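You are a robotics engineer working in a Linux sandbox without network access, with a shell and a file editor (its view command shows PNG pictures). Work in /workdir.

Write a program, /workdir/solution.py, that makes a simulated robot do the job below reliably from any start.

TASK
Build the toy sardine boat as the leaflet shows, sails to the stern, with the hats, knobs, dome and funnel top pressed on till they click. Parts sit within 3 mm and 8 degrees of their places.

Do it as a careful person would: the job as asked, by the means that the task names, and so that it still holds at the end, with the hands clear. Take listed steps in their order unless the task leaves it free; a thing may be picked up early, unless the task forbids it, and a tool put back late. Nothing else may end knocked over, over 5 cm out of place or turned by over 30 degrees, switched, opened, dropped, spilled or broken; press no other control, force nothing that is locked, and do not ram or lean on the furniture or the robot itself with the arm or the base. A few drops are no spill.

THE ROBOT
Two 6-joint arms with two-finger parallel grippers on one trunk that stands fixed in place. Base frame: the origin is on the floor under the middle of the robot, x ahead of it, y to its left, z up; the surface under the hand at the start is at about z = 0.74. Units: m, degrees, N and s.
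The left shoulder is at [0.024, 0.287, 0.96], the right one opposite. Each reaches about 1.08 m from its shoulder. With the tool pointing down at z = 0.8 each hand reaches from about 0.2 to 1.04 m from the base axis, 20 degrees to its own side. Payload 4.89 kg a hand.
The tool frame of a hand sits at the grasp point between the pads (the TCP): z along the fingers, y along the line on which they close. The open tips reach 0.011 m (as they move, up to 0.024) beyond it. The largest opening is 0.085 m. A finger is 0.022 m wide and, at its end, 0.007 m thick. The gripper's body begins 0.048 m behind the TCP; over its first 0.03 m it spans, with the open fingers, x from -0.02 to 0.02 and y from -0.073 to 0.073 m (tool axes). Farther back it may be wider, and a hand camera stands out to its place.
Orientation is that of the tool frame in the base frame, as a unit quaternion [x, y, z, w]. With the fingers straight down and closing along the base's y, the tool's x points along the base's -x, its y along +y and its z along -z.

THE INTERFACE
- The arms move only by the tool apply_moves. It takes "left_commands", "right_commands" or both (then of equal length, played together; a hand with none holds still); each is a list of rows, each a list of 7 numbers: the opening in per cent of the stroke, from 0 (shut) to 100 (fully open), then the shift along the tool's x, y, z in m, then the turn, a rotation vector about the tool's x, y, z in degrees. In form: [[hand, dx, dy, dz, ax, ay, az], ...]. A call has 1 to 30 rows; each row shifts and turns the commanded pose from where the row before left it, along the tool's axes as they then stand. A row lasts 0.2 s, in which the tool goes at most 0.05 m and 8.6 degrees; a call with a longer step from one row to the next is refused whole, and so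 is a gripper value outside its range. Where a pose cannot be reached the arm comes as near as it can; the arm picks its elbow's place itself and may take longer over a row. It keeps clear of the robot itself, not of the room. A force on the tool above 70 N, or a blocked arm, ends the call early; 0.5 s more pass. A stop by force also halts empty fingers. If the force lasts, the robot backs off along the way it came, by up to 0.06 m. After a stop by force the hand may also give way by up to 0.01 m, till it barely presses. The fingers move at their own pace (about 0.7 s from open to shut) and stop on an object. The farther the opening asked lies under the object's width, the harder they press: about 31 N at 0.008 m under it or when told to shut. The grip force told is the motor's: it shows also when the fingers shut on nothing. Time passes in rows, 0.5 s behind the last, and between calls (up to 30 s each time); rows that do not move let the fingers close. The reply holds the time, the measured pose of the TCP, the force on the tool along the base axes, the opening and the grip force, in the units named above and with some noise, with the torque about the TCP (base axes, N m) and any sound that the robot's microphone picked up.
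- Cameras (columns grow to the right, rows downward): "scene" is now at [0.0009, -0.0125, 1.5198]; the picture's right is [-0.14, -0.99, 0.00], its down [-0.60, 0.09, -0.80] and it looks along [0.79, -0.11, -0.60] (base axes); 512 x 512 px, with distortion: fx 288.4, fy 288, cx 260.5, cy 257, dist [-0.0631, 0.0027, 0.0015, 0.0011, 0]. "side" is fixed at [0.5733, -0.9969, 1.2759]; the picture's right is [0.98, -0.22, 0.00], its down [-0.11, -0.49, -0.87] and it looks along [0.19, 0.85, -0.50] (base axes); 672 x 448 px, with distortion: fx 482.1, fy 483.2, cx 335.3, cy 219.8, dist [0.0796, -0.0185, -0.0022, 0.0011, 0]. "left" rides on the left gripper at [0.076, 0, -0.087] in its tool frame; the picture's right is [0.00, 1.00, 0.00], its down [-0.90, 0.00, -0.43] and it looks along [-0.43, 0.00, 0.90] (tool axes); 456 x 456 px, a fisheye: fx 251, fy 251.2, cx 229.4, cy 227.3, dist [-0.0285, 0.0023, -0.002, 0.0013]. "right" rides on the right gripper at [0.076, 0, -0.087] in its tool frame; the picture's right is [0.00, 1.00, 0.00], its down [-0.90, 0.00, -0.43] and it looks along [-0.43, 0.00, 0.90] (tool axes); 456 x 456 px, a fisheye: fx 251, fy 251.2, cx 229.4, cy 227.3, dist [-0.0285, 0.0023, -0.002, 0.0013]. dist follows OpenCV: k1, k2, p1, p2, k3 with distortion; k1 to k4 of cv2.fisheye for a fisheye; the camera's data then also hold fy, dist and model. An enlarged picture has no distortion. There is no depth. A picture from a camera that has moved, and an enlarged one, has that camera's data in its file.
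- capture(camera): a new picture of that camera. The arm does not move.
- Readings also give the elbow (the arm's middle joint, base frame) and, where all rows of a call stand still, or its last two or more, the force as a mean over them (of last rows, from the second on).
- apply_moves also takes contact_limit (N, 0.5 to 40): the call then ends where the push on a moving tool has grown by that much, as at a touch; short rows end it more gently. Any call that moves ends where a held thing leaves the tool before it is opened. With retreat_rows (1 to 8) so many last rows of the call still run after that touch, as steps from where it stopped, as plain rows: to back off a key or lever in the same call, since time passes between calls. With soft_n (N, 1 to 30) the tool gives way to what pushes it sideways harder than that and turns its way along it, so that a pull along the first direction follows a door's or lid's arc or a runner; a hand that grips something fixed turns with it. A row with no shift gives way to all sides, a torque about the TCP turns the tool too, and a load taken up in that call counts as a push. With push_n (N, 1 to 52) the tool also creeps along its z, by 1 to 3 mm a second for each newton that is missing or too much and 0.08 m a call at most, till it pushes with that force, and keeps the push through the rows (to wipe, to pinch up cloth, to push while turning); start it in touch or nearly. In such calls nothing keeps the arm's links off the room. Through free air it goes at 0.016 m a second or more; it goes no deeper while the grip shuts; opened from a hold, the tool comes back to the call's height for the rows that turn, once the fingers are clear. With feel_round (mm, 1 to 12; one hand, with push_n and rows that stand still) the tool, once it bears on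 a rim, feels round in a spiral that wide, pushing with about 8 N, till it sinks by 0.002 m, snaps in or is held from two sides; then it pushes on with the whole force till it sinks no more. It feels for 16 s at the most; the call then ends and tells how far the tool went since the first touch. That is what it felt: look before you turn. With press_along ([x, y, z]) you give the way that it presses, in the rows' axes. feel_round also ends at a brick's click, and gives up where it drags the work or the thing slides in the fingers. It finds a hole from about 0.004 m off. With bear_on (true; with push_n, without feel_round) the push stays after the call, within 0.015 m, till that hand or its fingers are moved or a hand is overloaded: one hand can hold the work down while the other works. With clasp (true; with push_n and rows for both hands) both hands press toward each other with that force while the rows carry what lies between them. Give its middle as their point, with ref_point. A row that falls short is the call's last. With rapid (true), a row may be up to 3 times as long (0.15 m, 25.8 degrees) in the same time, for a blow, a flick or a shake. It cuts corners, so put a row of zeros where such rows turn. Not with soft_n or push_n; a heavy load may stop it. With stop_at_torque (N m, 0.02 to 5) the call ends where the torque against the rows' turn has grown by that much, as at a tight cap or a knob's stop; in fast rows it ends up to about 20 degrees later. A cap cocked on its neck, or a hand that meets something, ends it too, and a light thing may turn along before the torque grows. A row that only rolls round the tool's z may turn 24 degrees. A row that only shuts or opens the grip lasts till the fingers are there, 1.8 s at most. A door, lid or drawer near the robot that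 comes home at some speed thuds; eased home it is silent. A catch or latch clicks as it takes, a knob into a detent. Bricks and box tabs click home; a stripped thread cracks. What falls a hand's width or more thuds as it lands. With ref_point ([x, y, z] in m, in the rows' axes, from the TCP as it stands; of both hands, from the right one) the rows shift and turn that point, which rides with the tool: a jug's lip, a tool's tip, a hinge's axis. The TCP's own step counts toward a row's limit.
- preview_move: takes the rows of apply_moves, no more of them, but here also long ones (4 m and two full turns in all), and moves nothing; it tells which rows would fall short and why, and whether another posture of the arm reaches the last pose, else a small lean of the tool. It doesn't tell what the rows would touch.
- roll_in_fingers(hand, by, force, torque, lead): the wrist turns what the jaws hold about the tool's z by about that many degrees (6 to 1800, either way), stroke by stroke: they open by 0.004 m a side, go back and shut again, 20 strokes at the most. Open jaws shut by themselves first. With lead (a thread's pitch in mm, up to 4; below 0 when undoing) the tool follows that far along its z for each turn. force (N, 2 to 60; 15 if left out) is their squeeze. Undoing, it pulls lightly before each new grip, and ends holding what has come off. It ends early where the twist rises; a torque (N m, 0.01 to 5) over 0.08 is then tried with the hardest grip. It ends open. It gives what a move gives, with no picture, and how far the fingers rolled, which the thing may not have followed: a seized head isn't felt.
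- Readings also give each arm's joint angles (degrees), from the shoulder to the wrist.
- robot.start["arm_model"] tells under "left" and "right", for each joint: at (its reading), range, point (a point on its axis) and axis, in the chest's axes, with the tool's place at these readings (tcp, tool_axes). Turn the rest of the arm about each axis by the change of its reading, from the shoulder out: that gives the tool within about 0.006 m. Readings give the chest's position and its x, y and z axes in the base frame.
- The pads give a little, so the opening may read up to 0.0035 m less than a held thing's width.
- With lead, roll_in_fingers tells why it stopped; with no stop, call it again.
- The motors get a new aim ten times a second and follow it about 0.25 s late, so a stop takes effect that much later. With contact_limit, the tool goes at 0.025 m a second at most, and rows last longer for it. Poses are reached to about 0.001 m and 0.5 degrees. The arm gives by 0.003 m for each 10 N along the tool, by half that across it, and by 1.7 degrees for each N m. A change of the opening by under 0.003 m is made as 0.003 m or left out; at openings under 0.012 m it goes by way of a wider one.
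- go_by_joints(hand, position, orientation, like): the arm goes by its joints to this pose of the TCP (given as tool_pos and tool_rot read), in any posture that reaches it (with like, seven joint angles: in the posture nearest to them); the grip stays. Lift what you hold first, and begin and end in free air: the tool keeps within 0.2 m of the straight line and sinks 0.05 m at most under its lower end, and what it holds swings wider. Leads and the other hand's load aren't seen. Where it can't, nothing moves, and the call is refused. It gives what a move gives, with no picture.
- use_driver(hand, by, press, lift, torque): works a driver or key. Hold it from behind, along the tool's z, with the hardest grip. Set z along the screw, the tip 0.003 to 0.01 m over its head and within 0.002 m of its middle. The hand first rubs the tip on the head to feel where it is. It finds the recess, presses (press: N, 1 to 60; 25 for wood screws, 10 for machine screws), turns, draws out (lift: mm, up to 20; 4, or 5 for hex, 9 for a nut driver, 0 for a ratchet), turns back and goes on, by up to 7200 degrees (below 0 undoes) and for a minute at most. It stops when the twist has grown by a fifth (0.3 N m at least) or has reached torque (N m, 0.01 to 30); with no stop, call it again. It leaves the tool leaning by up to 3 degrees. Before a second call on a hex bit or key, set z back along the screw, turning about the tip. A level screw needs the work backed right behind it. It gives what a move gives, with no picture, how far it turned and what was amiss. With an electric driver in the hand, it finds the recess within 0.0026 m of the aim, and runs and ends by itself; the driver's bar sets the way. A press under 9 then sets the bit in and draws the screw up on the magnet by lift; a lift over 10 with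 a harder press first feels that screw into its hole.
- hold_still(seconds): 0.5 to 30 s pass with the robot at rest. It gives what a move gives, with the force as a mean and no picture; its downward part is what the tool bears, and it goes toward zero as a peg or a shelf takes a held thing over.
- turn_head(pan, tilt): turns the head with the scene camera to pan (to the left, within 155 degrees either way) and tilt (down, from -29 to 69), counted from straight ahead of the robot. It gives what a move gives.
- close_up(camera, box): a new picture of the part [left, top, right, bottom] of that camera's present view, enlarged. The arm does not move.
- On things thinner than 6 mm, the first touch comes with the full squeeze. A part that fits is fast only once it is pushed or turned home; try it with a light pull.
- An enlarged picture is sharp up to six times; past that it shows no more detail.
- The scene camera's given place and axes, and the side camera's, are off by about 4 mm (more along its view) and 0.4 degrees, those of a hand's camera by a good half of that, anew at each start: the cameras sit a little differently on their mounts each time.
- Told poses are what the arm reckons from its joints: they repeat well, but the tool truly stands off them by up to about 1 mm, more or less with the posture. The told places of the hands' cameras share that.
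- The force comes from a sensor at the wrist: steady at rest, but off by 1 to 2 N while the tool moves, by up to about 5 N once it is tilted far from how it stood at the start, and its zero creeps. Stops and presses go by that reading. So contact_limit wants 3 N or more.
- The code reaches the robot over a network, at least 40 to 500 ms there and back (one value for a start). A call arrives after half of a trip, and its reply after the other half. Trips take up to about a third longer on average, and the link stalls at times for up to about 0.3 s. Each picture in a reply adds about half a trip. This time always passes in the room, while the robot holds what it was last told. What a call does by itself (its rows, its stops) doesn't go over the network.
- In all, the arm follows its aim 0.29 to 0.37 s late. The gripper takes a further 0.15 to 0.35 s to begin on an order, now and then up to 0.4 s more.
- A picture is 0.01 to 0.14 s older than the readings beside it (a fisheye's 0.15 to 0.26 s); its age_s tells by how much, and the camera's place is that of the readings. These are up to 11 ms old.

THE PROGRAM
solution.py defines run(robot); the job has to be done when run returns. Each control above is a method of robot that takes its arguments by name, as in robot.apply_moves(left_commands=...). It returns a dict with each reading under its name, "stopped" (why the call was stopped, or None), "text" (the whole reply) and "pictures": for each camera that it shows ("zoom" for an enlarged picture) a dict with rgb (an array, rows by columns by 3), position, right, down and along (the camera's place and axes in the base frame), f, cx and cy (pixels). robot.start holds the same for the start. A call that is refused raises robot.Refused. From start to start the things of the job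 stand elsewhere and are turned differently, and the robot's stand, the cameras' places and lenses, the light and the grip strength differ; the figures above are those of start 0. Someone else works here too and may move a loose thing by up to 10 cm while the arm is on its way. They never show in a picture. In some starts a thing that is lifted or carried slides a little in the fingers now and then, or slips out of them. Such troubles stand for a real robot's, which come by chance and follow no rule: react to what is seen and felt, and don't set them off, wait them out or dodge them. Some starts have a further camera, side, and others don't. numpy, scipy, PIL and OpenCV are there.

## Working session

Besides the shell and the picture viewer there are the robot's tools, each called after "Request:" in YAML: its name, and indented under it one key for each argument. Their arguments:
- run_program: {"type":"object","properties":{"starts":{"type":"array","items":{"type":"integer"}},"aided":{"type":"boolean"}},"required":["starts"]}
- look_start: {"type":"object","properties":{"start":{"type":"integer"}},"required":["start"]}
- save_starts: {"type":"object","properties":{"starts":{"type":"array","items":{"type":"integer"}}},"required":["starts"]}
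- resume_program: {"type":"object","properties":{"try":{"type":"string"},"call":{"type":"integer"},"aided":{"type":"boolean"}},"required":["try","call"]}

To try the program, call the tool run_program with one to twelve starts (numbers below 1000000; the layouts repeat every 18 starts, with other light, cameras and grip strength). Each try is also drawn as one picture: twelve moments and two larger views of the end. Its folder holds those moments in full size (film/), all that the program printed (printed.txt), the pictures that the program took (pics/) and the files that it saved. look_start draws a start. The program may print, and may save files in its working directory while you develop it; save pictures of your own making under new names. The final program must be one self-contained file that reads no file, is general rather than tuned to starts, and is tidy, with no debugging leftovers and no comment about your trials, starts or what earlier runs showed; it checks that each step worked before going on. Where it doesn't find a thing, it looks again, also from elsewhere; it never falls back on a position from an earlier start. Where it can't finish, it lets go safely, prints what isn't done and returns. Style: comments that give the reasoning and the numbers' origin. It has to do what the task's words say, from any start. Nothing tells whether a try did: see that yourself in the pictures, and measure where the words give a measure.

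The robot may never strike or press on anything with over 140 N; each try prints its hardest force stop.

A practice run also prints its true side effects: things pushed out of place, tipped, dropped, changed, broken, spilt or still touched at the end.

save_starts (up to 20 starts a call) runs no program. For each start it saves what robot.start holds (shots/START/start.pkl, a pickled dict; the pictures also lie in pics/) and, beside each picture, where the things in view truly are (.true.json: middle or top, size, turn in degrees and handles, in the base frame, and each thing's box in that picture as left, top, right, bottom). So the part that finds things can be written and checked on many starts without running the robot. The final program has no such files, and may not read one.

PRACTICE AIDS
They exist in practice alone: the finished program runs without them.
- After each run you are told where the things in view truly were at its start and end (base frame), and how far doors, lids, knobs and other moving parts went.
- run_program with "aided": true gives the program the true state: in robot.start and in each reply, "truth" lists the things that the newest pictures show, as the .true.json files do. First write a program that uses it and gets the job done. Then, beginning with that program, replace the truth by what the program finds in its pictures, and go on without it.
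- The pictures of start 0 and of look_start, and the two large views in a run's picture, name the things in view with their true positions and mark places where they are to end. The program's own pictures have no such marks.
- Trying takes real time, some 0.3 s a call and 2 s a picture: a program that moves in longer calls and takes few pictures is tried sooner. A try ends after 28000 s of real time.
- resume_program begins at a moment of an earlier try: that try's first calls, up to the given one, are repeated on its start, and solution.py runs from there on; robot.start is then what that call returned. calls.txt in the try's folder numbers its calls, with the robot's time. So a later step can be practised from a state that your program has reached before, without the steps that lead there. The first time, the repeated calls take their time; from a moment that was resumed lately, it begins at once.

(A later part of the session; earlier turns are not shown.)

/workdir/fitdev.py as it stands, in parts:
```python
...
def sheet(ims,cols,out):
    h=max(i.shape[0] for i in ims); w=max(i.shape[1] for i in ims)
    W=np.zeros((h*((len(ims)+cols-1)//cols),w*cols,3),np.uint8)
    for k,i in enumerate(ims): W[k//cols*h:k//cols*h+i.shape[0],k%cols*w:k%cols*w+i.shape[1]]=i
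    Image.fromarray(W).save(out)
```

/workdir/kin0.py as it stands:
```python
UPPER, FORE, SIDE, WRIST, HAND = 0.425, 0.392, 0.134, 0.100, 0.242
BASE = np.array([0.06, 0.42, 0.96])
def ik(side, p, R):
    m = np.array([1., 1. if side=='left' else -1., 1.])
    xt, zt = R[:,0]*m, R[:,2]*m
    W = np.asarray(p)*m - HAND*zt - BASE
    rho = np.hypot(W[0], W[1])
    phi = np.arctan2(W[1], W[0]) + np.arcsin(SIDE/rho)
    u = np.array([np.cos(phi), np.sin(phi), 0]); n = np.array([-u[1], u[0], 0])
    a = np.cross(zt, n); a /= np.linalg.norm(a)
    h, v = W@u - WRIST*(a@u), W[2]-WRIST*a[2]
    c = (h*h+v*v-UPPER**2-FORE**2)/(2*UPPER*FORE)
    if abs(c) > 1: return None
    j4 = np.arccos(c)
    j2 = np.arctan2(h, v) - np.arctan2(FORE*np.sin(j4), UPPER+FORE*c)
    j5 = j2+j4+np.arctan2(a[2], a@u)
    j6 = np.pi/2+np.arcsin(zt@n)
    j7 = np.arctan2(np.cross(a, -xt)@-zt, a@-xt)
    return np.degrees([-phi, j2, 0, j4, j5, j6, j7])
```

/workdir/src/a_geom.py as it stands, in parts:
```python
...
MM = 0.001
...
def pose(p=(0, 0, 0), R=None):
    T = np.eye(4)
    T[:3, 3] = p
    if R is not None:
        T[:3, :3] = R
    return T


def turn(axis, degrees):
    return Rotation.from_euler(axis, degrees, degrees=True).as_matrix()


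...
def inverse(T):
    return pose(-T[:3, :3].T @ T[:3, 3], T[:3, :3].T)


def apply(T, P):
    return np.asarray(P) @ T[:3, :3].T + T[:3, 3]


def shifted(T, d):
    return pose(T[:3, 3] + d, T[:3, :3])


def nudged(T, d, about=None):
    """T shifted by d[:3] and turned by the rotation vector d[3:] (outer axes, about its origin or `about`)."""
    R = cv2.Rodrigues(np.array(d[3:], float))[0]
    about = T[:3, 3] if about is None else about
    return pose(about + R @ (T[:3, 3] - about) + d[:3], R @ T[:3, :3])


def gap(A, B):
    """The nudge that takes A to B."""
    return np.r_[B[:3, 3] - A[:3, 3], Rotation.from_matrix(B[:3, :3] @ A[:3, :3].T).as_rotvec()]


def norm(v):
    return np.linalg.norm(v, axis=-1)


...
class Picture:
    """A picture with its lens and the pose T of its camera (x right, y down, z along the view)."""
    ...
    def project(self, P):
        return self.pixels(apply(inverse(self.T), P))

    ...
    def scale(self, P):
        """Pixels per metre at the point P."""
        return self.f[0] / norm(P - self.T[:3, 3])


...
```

View /workdir/v/a.png

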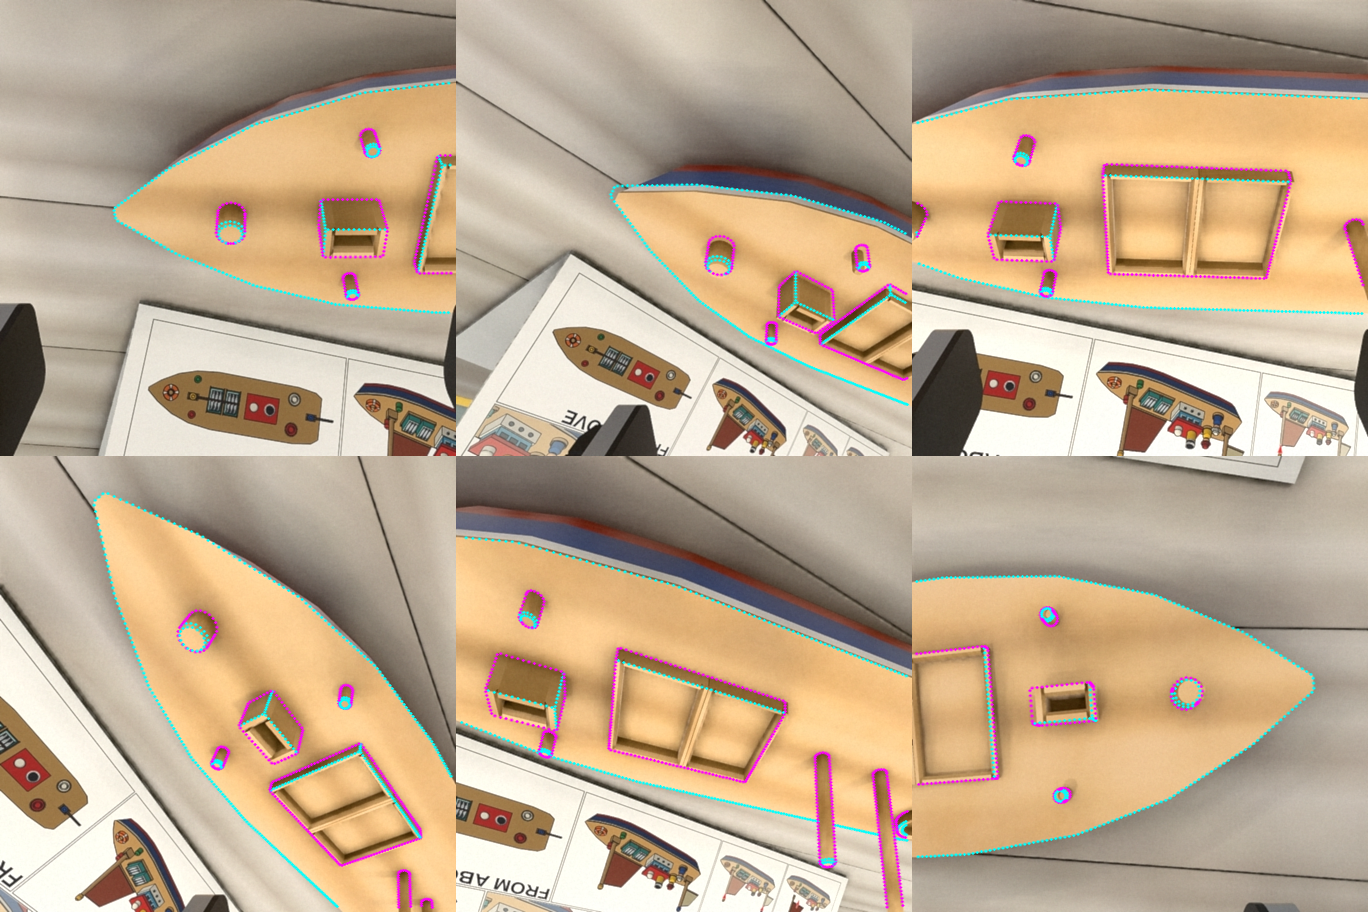

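```bash
cd /workdir; python3 - <<'EOF'
from fitdev import *
import pickle
from scipy.optimize import least_squares
for f,side in (('runs/009_start17/log.pkl','left'),('runs/010_start1/log.pkl','left'),('runs/010_start1/log.pkl','right')):
    L=[l for l in pickle.load(open(f,'rb')) if l['side']==side]
    Cs=[Picture(l['pic']).T for l in L]
    Rm=Rotation.from_matrix([l['R'].T@C[:3,:3] for l,C in zip(L,Cs)]).mean().as_matrix()
    A=np.vstack([np.hstack([C[:3,:3]@Rm.T,np.eye(3)]) for C in Cs]); b=np.concatenate([C[:3,3]-l['p'] for l,C in zip(L,Cs)])*1e3
    x=np.linalg.lstsq(A,b,rcond=None)[0]
    print(f,side,'mount',x[:3],'offset',x[3:],'res',(A@x-b).std().round(3),'pitch',np.degrees(np.arctan2(-Rm[0,2],Rm[2,2])).round(3), Rm[:,0]*1e3, Rm[1,2]*1e3)
    print('  rot diff deg (base)',np.mean([gap(pose(R=l['R']),pose(R=C[:3,:3]@Rm.T))[3:] for l,C in zip(L,Cs)],0)*57.3,np.std([gap(pose(R=l['R']),pose(R=C[:3,:3]@Rm.T))[3:] for l,C in zip(L,Cs)],0)*57.3)
import glob
for s in range(8):
    d=pickle.load(open(f'shots/{s}/start.pkl','rb'))
    print(s,[ (np.round((d['pictures'][h]['position']-d[h+'_tool_pos'])*1e3,1).tolist(), np.round(d['pictures'][h]['along']*1e3,1).tolist(),d[h+'_tool_rot']) for h in ('left',)])
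EOF
```

```text
runs/009_start17/log.pkl left mount [ 75.8    0.13 -86.92] offset [ 0.52 -0.25 -0.08] res 0.147 pitch 25.486 [   0.63 1000.      0.01] 0.2643377726899987
  rot diff deg (base) [0.   0.02 0.  ] [0.05 0.05 0.06]
runs/010_start1/log.pkl left mount [ 75.73   0.01 -86.9 ] offset [-0.19 -0.4   0.01] res 0.131 pitch 25.451 [   1.4  1000.     -0.02] 0.6223763267257931
  rot diff deg (base) [-0.02 -0.    0.03] [0.06 0.05 0.04]
runs/010_start1/log.pkl right mount [ 75.58   0.22 -86.86] offset [ 0.5   0.01 -0.2 ] res 0.139 pitch 25.503 [   0.82 1000.      0.04] 0.3128842415797972
  rot diff deg (base) [-0.03  0.07  0.02] [0.06 0.02 0.06]
0 [([-75.8, 0.7, 86.9], [431.7, 0.8, -902.0], [0.0, 1.0, 0.0, 0.0])]
1 [([-75.7, -0.3, 87.0], [429.6, -0.5, -903.0], [0.0, 1.0, 0.0, 0.0])]
2 [([-76.3, 0.4, 86.8], [430.2, -0.3, -902.7], [0.0, 1.0, 0.0, 0.0])]
3 [([-75.9, -0.4, 86.8], [430.1, -0.4, -902.8], [0.001, 1.0, 0.0, 0.0])]
4 [([-75.5, 0.3, 86.7], [430.1, -0.8, -902.8], [0.0, 1.0, 0.0, 0.0])]
5 [([-75.3, 0.4, 86.8], [431.9, -0.2, -902.0], [0.0, 1.0, 0.0, -0.001])]
6 [([-76.5, -0.3, 86.9], [430.8, 1.3, -902.4], [0.001, 1.0, 0.0, 0.0])]
7 [([-75.8, 1.0, 86.9], [430.8, -0.3, -902.5], [0.001, 1.0, 0.0, 0.0])]
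```

```bash
cd /workdir; cat > lib2.py <<'EOF'
import pickle
LOG=[]
MOUNT = pose((0.0758, 0, -0.0869), turn('y', -25.48) @ turn('z', 90))
def aim(p, heading, pitch=0.0):
    return pose(p, turn('z', heading) @ turn('y', -pitch) @ np.diag([-1.0, 1.0, -1.0]))
def between(A,B,step=0.045,deg=8):
    d=gap(A,B); n=max(1,int(np.ceil(max(norm(d[:3])/step,np.degrees(norm(d[3:]))/deg))))
    return [nudged(A,d*(i+1)/n) for i in range(n)]
class H:
    def __init__(s,robot,side):
        s.robot,s.side=robot,side; s.X=np.eye(4); s.bias=np.zeros(3); s.take(robot.start); s.g=min(100,s.open/0.00085)
        s.lens=pickle.loads(bytes.fromhex(LENS))
    def take(s,r):
        s.r=r; s.T=pose(np.array(r[s.side+'_tool_pos'])+s.bias,Rotation.from_quat(r[s.side+'_tool_rot']).as_matrix()); s.open=r[s.side+'_opening']; s.F=np.array(r[s.side+'_ft_force'])
        ex=[l for l in r['text'].split('\n') if l.split(':')[0] not in r and 'joints allow' not in l]
        if ex or r['stopped']: print('   >>',r['stopped'],ex)
    def go(s,*path,step=0.045,deg=8,still=0,**kw):
        Ts=[s.T]
        for T in path: Ts+=between(Ts[-1],T,step,deg)
        for T in Ts[1:]:
            q=ik(s.side,T[:3,3],T[:3,:3]); assert q is not None and q[3]>15 and abs(q[6])<170,(T[:3,3],q)
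        rows=[]
        for A,B in zip(Ts,Ts[1:]):
            D=inverse(A)@B; rows.append([float(s.g),*D[:3,3].tolist(),*Rotation.from_matrix(D[:3,:3]).as_rotvec(degrees=True).tolist()])
        rows+=[[float(s.g)]+[0.]*6]*still
        for i in range(0,len(rows),30):
            r=s.robot.apply_moves(**{s.side+'_commands':rows[i:i+30]},**kw); s.take(r)
            if r['stopped']: return r
        assert kw or norm(s.T[:3,3]-Ts[-1][:3,3])<0.01,'fell short'
        return r
    def settle(s,T,n=2):
        for _ in range(n):
            d=gap(s.T,T)
            if norm(d[:3])<0.0002 and norm(d[3:])<0.002: break
            s.go(T)
    def shot(s,X,size,name=''):
        c=Picture(dict(s.lens,rgb=np.zeros((456,456,3)))); c.T=s.T@MOUNT@s.X
        uv=c.project(np.array(X)); half=max(38,c.scale(np.array(X))*size/2)
        box=np.clip(np.r_[uv-half,uv+half],0,456).round().astype(int).tolist()
        z=s.robot.close_up(camera=s.side,box=box)['pictures']['zoom']
        LOG.append(dict(name=name,side=s.side,pic=z,p=s.T[:3,3],R=s.T[:3,:3],open=s.open,q=s.r[s.side+'_joint angles'],X=s.X))
        return Picture(z,s.X)
    def up(s,h): return shifted(s.T,[0,0,max(0,h-s.T[2,3])])
    def view(s,X,T,size,name,h=0.97):
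        s.go(s.up(h),shifted(T,[0,0,max(0,h-T[2,3])]),T,still=1); return s.shot(X,size,name)
    def park(s): s.go(s.up(0.99),aim([0.5,0.55 if s.side=='left' else -0.55,1.03],0))
def save(): pickle.dump(LOG,open('log.pkl','wb'))
EOF
python3 - <<'EOF' >> lib2.py
import pickle
d=pickle.load(open('/workdir/shots/0/start.pkl','rb'))['pictures']['left']
print("LENS=",repr(pickle.dumps({k:(v.tolist() if hasattr(v,'tolist') else v) for k,v in d.items() if k!='rgb'}).hex()))
EOF
cat src/a_geom.py kin0.py lib2.py > solution.py; cat >> solution.py <<'EOF'

def run(robot):
  try:
    L, A = H(robot,'left'), H(robot,'right')
    hx = [t for t in robot.start['truth'] if t['name']=='boat hull'][0]['centre']
    start = {0.852:17,0.925:1,0.863:0}[hx[0]]
    for h in (L,A):
        h.shot(apply(h.T,[0,0,0.0]),0.125,'finger')
        for y in (-1,1): h.shot(apply(h.T,[0.01,y*0.047,-0.005]),0.05,'finger1')
    if start==17:
        for g in (85,70,55,40,25,12,0):
            L.g=g; L.go(still=7); L.shot(apply(L.T,[0,0,0.0]),0.05+0.0008*g,'finger')
        # the left hand seen by the right camera
        for g,yaw in ((100,0),(100,80),(25,80)):
            L.g=g; L.go(aim([0.55,0.12,1.0],yaw),still=5); A.go(aim([0.55,-0.2,1.08],90,60),still=1)
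            A.shot([0.53,0.12,1.07],0.26,'hand'); LOG[-1]['other']=(L.T,L.open,L.r['left_joint angles'])
            z=robot.capture(camera='right')['pictures']['right']; LOG.append(dict(LOG[-1],pic=z))
    if start==1:
        X = np.array([0.805,-0.368,0.844]); M = np.array([0.757,-0.384,0.844])
        A.view(X, aim(X+[0.02,-0.17,0.09],100,50), 0.24, 'main',1.05)
        A.shot(M+[0,0,0.085],0.04,'main'); A.shot(M+[0,0,-0.07],0.08,'main')
        A.view(M, aim(M+[-0.14,-0.05,0.08],19,50), 0.24, 'main',1.02)
        A.shot(M+[0,0,0.085],0.04,'main'); A.shot(M+[0,0,-0.07],0.08,'main')
        A.view(M, aim(M+[-0.03,-0.07,0.15],70,20), 0.22, 'main',1.02)
        A.park(); T=A.T
        for d in ([0,0,0],[0,0,0],[0.3,0,0],[0.3,0,0],[0.3,0,0],[-0.5,0,0],[0,0.3,0],[0,0.3,0],[0,-0.5,0],[0,0,0.3],[0,0,-0.6],[0,0,-5],[0,0,-5]):
            B=A.T; A.go(shifted(A.T,np.array(d)*MM)); print(d,np.round(gap(B,A.T)[:3]*1e3,2),A.F)
  finally:
    save()
EOF
```

```text
(no output)
```

Request:
run_program:
  starts: [17,1,0]
  aided: true

```text
start 17: the program ran to its end; ended at 39 s after 32 calls; force stops 0; side effects: none; picture: runs/011_start17/film.png
truly, at the start (base frame, m): boat hull middle [0.852, 0.052, 0.805], turned 83.0 degrees; boat cabin middle [0.663, 0.21, 0.752], turned 35.0 degrees; boat wheelhouse middle [0.988, 0.095, 0.751], turned -101.0 degrees; wheelhouse roof middle [0.819, 0.585, 0.744], turned 16.0 degrees; boat funnel middle [1.023, 0.386, 0.753], turned -121.0 degrees; red boat lamp middle [0.764, 0.33, 0.749], turned 12.0 degrees; green boat lamp middle [0.736, 0.192, 0.749], turned 16.0 degrees; boat lifebuoy middle [0.655, 0.093, 0.744], turned -77.0 degrees; sardine block middle [0.984, -0.024, 0.749], turned 58.0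 degrees; sardine block middle [0.682, -0.267, 0.749], turned -133.0 degrees; toy skipper middle [0.732, -0.176, 0.764], turned -127.0 degrees; toy deckhand middle [0.756, -0.318, 0.764], turned -1.0 degrees; main sail middle [0.93, -0.291, 0.844], turned -151.0 degrees; mizzen sail middle [0.899, 0.309, 0.82], turned 162.0 degrees; funnel top middle [0.73, -0.005, 0.746], turned 179.0 degrees; radar dome middle [0.803, 0.409, 0.751], turned -50.0 degrees
truly, at the end (base frame, m): boat hull middle [0.852, 0.052, 0.805], turned 83.0 degrees; boat cabin middle [0.663, 0.21, 0.752], turned 35.0 degrees; boat wheelhouse middle [0.988, 0.095, 0.751], turned -101.0 degrees; wheelhouse roof middle [0.819, 0.585, 0.744], turned 16.0 degrees; boat funnel middle [1.023, 0.386, 0.753], turned -121.0 degrees; red boat lamp middle [0.764, 0.33, 0.749], turned 12.0 degrees; green boat lamp middle [0.736, 0.192, 0.749], turned 16.0 degrees; boat lifebuoy middle [0.655, 0.093, 0.744], turned -77.0 degrees; sardine block middle [0.984, -0.024, 0.749], turned 58.0 degrees; sardine block middle [0.682, -0.267, 0.749], turned -133.0 degrees; toy skipper middle [0.732, -0.176, 0.764], turned -127.0 degrees; toy deckhand middle [0.756, -0.318, 0.764], turned -1.0 degrees; main sail middle [0.93, -0.291, 0.844], turned -151.0 degrees; mizzen sail middle [0.899, 0.309, 0.82], turned 162.0 degrees; funnel top middle [0.73, -0.005, 0.746], turned 179.0 degrees; radar dome middle [0.803, 0.409, 0.751], turned -50.0 degrees

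start 1: the program crashed; ended at 1 s after 6 calls; force stops 0; side effects: none; picture: runs/011_start1/film.png
truly, at the start (base frame, m): boat hull middle [0.925, -0.091, 0.805], turned -83.0 degrees; boat cabin middle [0.708, 0.332, 0.752], turned 102.0 degrees; boat wheelhouse middle [0.921, 0.407, 0.751], turned -106.0 degrees; wheelhouse roof middle [0.722, 0.124, 0.744], turned 42.0 degrees; boat funnel middle [0.777, 0.364, 0.753], turned -176.0 degrees; red boat lamp middle [0.988, 0.199, 0.749], turned 94.0 degrees; green boat lamp middle [0.689, -0.168, 0.749], turned 4.0 degrees; boat lifebuoy middle [0.746, -0.251, 0.744], turned 68.0 degrees; sardine block middle [0.746, -0.022, 0.749], turned 101.0 degrees; sardine block middle [0.644, -0.263, 0.749], turned 85.0 degrees; toy skipper middle [0.855, -0.557, 0.764], turned 147.0 degrees; toy deckhand middle [0.675, -0.551, 0.764], turned 44.0 degrees; main sail middle [0.805, -0.368, 0.844], turned -161.0 degrees; mizzen sail middle [0.856, 0.271, 0.82], turned 172.0 degrees; funnel top middle [0.718, 0.416, 0.746], turned -116.0 degrees; radar dome middle [0.793, 0.199, 0.751], turned -70.0 degrees
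truly, at the end (base frame, m): boat hull middle [0.925, -0.091, 0.805], turned -83.0 degrees; boat cabin middle [0.708, 0.332, 0.752], turned 102.0 degrees; boat wheelhouse middle [0.921, 0.407, 0.751], turned -106.0 degrees; wheelhouse roof middle [0.722, 0.124, 0.744], turned 42.0 degrees; boat funnel middle [0.777, 0.364, 0.753], turned -176.0 degrees; red boat lamp middle [0.988, 0.199, 0.749], turned 94.0 degrees; green boat lamp middle [0.689, -0.168, 0.749], turned 4.0 degrees; boat lifebuoy middle [0.746, -0.251, 0.744], turned 68.0 degrees; sardine block middle [0.746, -0.022, 0.749], turned 101.0 degrees; sardine block middle [0.644, -0.263, 0.749], turned 85.0 degrees; toy skipper middle [0.855, -0.557, 0.764], turned 147.0 degrees; toy deckhand middle [0.675, -0.551, 0.764], turned 44.0 degrees; main sail middle [0.805, -0.368, 0.844], turned -161.0 degrees; mizzen sail middle [0.856, 0.271, 0.82], turned 172.0 degrees; funnel top middle [0.718, 0.416, 0.746], turned -116.0 degrees; radar dome middle [0.793, 0.199, 0.751], turned -70.0 degrees
Traceback (most recent call last):
  File "solution.py", line 342, in run
    A.view(X, aim(X+[0.02,-0.17,0.09],100,50), 0.24, 'main',1.05)
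    ~~~~~~^^^^^^^^^^^^^^^^^^^^^^^^^^^^^^^^^^^^^^^^^^^^^^^^^^^^^^^
  File "solution.py", line 319, in view
    s.go(s.up(h),shifted(T,[0,0,max(0,h-T[2,3])]),T,still=1); return s.shot(X,size,name)
    ~~~~^^^^^^^^^^^^^^^^^^^^^^^^^^^^^^^^^^^^^^^^^^^^^^^^^^^^
  File "solution.py", line 295, in go
    q=ik(s.side,T[:3,3],T[:3,:3]); assert q is not None and q[3]>15 and abs(q[6])<170,(T[:3,3],q)
                                          ^^^^^^^^^^^^^^^^^^^^^^^^^^^^^^^^^^^^^^^^^^^
AssertionError: (array([ 0.825, -0.538,  1.05 ]), None)

start 0: the program ran to its end; ended at 2 s after 6 calls; force stops 0; side effects: none; picture: runs/011_start0/film.png
truly, at the start (base frame, m): boat hull middle [0.863, -0.107, 0.805], turned 82.0 degrees; boat cabin middle [0.729, 0.347, 0.752], turned -113.0 degrees; boat wheelhouse middle [0.661, 0.097, 0.751], turned 71.0 degrees; wheelhouse roof middle [0.894, 0.432, 0.744], turned 19.0 degrees; boat funnel middle [0.998, 0.005, 0.753], turned 25.0 degrees; red boat lamp middle [0.711, -0.015, 0.749], turned -17.0 degrees; green boat lamp middle [0.69, -0.321, 0.749], turned 142.0 degrees; boat lifebuoy middle [0.68, -0.27, 0.744], turned -89.0 degrees; sardine block middle [0.738, -0.147, 0.749], turned -7.0 degrees; sardine block middle [0.717, -0.418, 0.749], turned 18.0 degrees; toy skipper middle [0.654, -0.565, 0.764], turned 73.0 degrees; toy deckhand middle [0.866, -0.541, 0.764], turned 128.0 degrees; main sail middle [0.866, -0.419, 0.844], turned 171.0 degrees; mizzen sail middle [0.896, 0.172, 0.82], turned 180.0 degrees; funnel top middle [0.744, 0.068, 0.746], turned 173.0 degrees; radar dome middle [0.706, -0.065, 0.751], turned -72.0 degrees
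truly, at the end (base frame, m): boat hull middle [0.863, -0.107, 0.805], turned 82.0 degrees; boat cabin middle [0.729, 0.347, 0.752], turned -113.0 degrees; boat wheelhouse middle [0.661, 0.097, 0.751], turned 71.0 degrees; wheelhouse roof middle [0.894, 0.432, 0.744], turned 19.0 degrees; boat funnel middle [0.998, 0.005, 0.753], turned 25.0 degrees; red boat lamp middle [0.711, -0.015, 0.749], turned -17.0 degrees; green boat lamp middle [0.69, -0.321, 0.749], turned 142.0 degrees; boat lifebuoy middle [0.68, -0.27, 0.744], turned -89.0 degrees; sardine block middle [0.738, -0.147, 0.749], turned -7.0 degrees; sardine block middle [0.717, -0.418, 0.749], turned 18.0 degrees; toy skipper middle [0.654, -0.565, 0.764], turned 73.0 degrees; toy deckhand middle [0.866, -0.541, 0.764], turned 128.0 degrees; main sail middle [0.866, -0.419, 0.844], turned 171.0 degrees; mizzen sail middle [0.896, 0.172, 0.82], turned 180.0 degrees; funnel top middle [0.744, 0.068, 0.746], turned 173.0 degrees; radar dome middle [0.706, -0.065, 0.751], turned -72.0 degrees
```

```bash
cd /workdir; python3 - <<'EOF'
from fitdev import *
import pickle
L=pickle.load(open('runs/011_start17/log.pkl','rb'))
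print([(i,l['name'],l['open']) for i,l in enumerate(L)])
sheet([L[i]['pic']['rgb'] for i in (0,1,8,10,13,14,15,17)],4,'v/a.png')
EOF
```

```text
[(0, 'finger', 0.0852), (1, 'finger1', 0.0852), (2, 'finger1', 0.0852), (3, 'finger', 0.0852), (4, 'finger1', 0.0852), (5, 'finger1', 0.0852), (6, 'finger', 0.0724), (7, 'finger', 0.0592), (8, 'finger', 0.0472), (9, 'finger', 0.0344), (10, 'finger', 0.0212), (11, 'finger', 0.0104), (12, 'finger', 0.0), (13, 'hand', 0.0852), (14, 'hand', 0.0852), (15, 'hand', 0.0852), (16, 'hand', 0.0852), (17, 'hand', 0.0852), (18, 'hand', 0.0852)]
```

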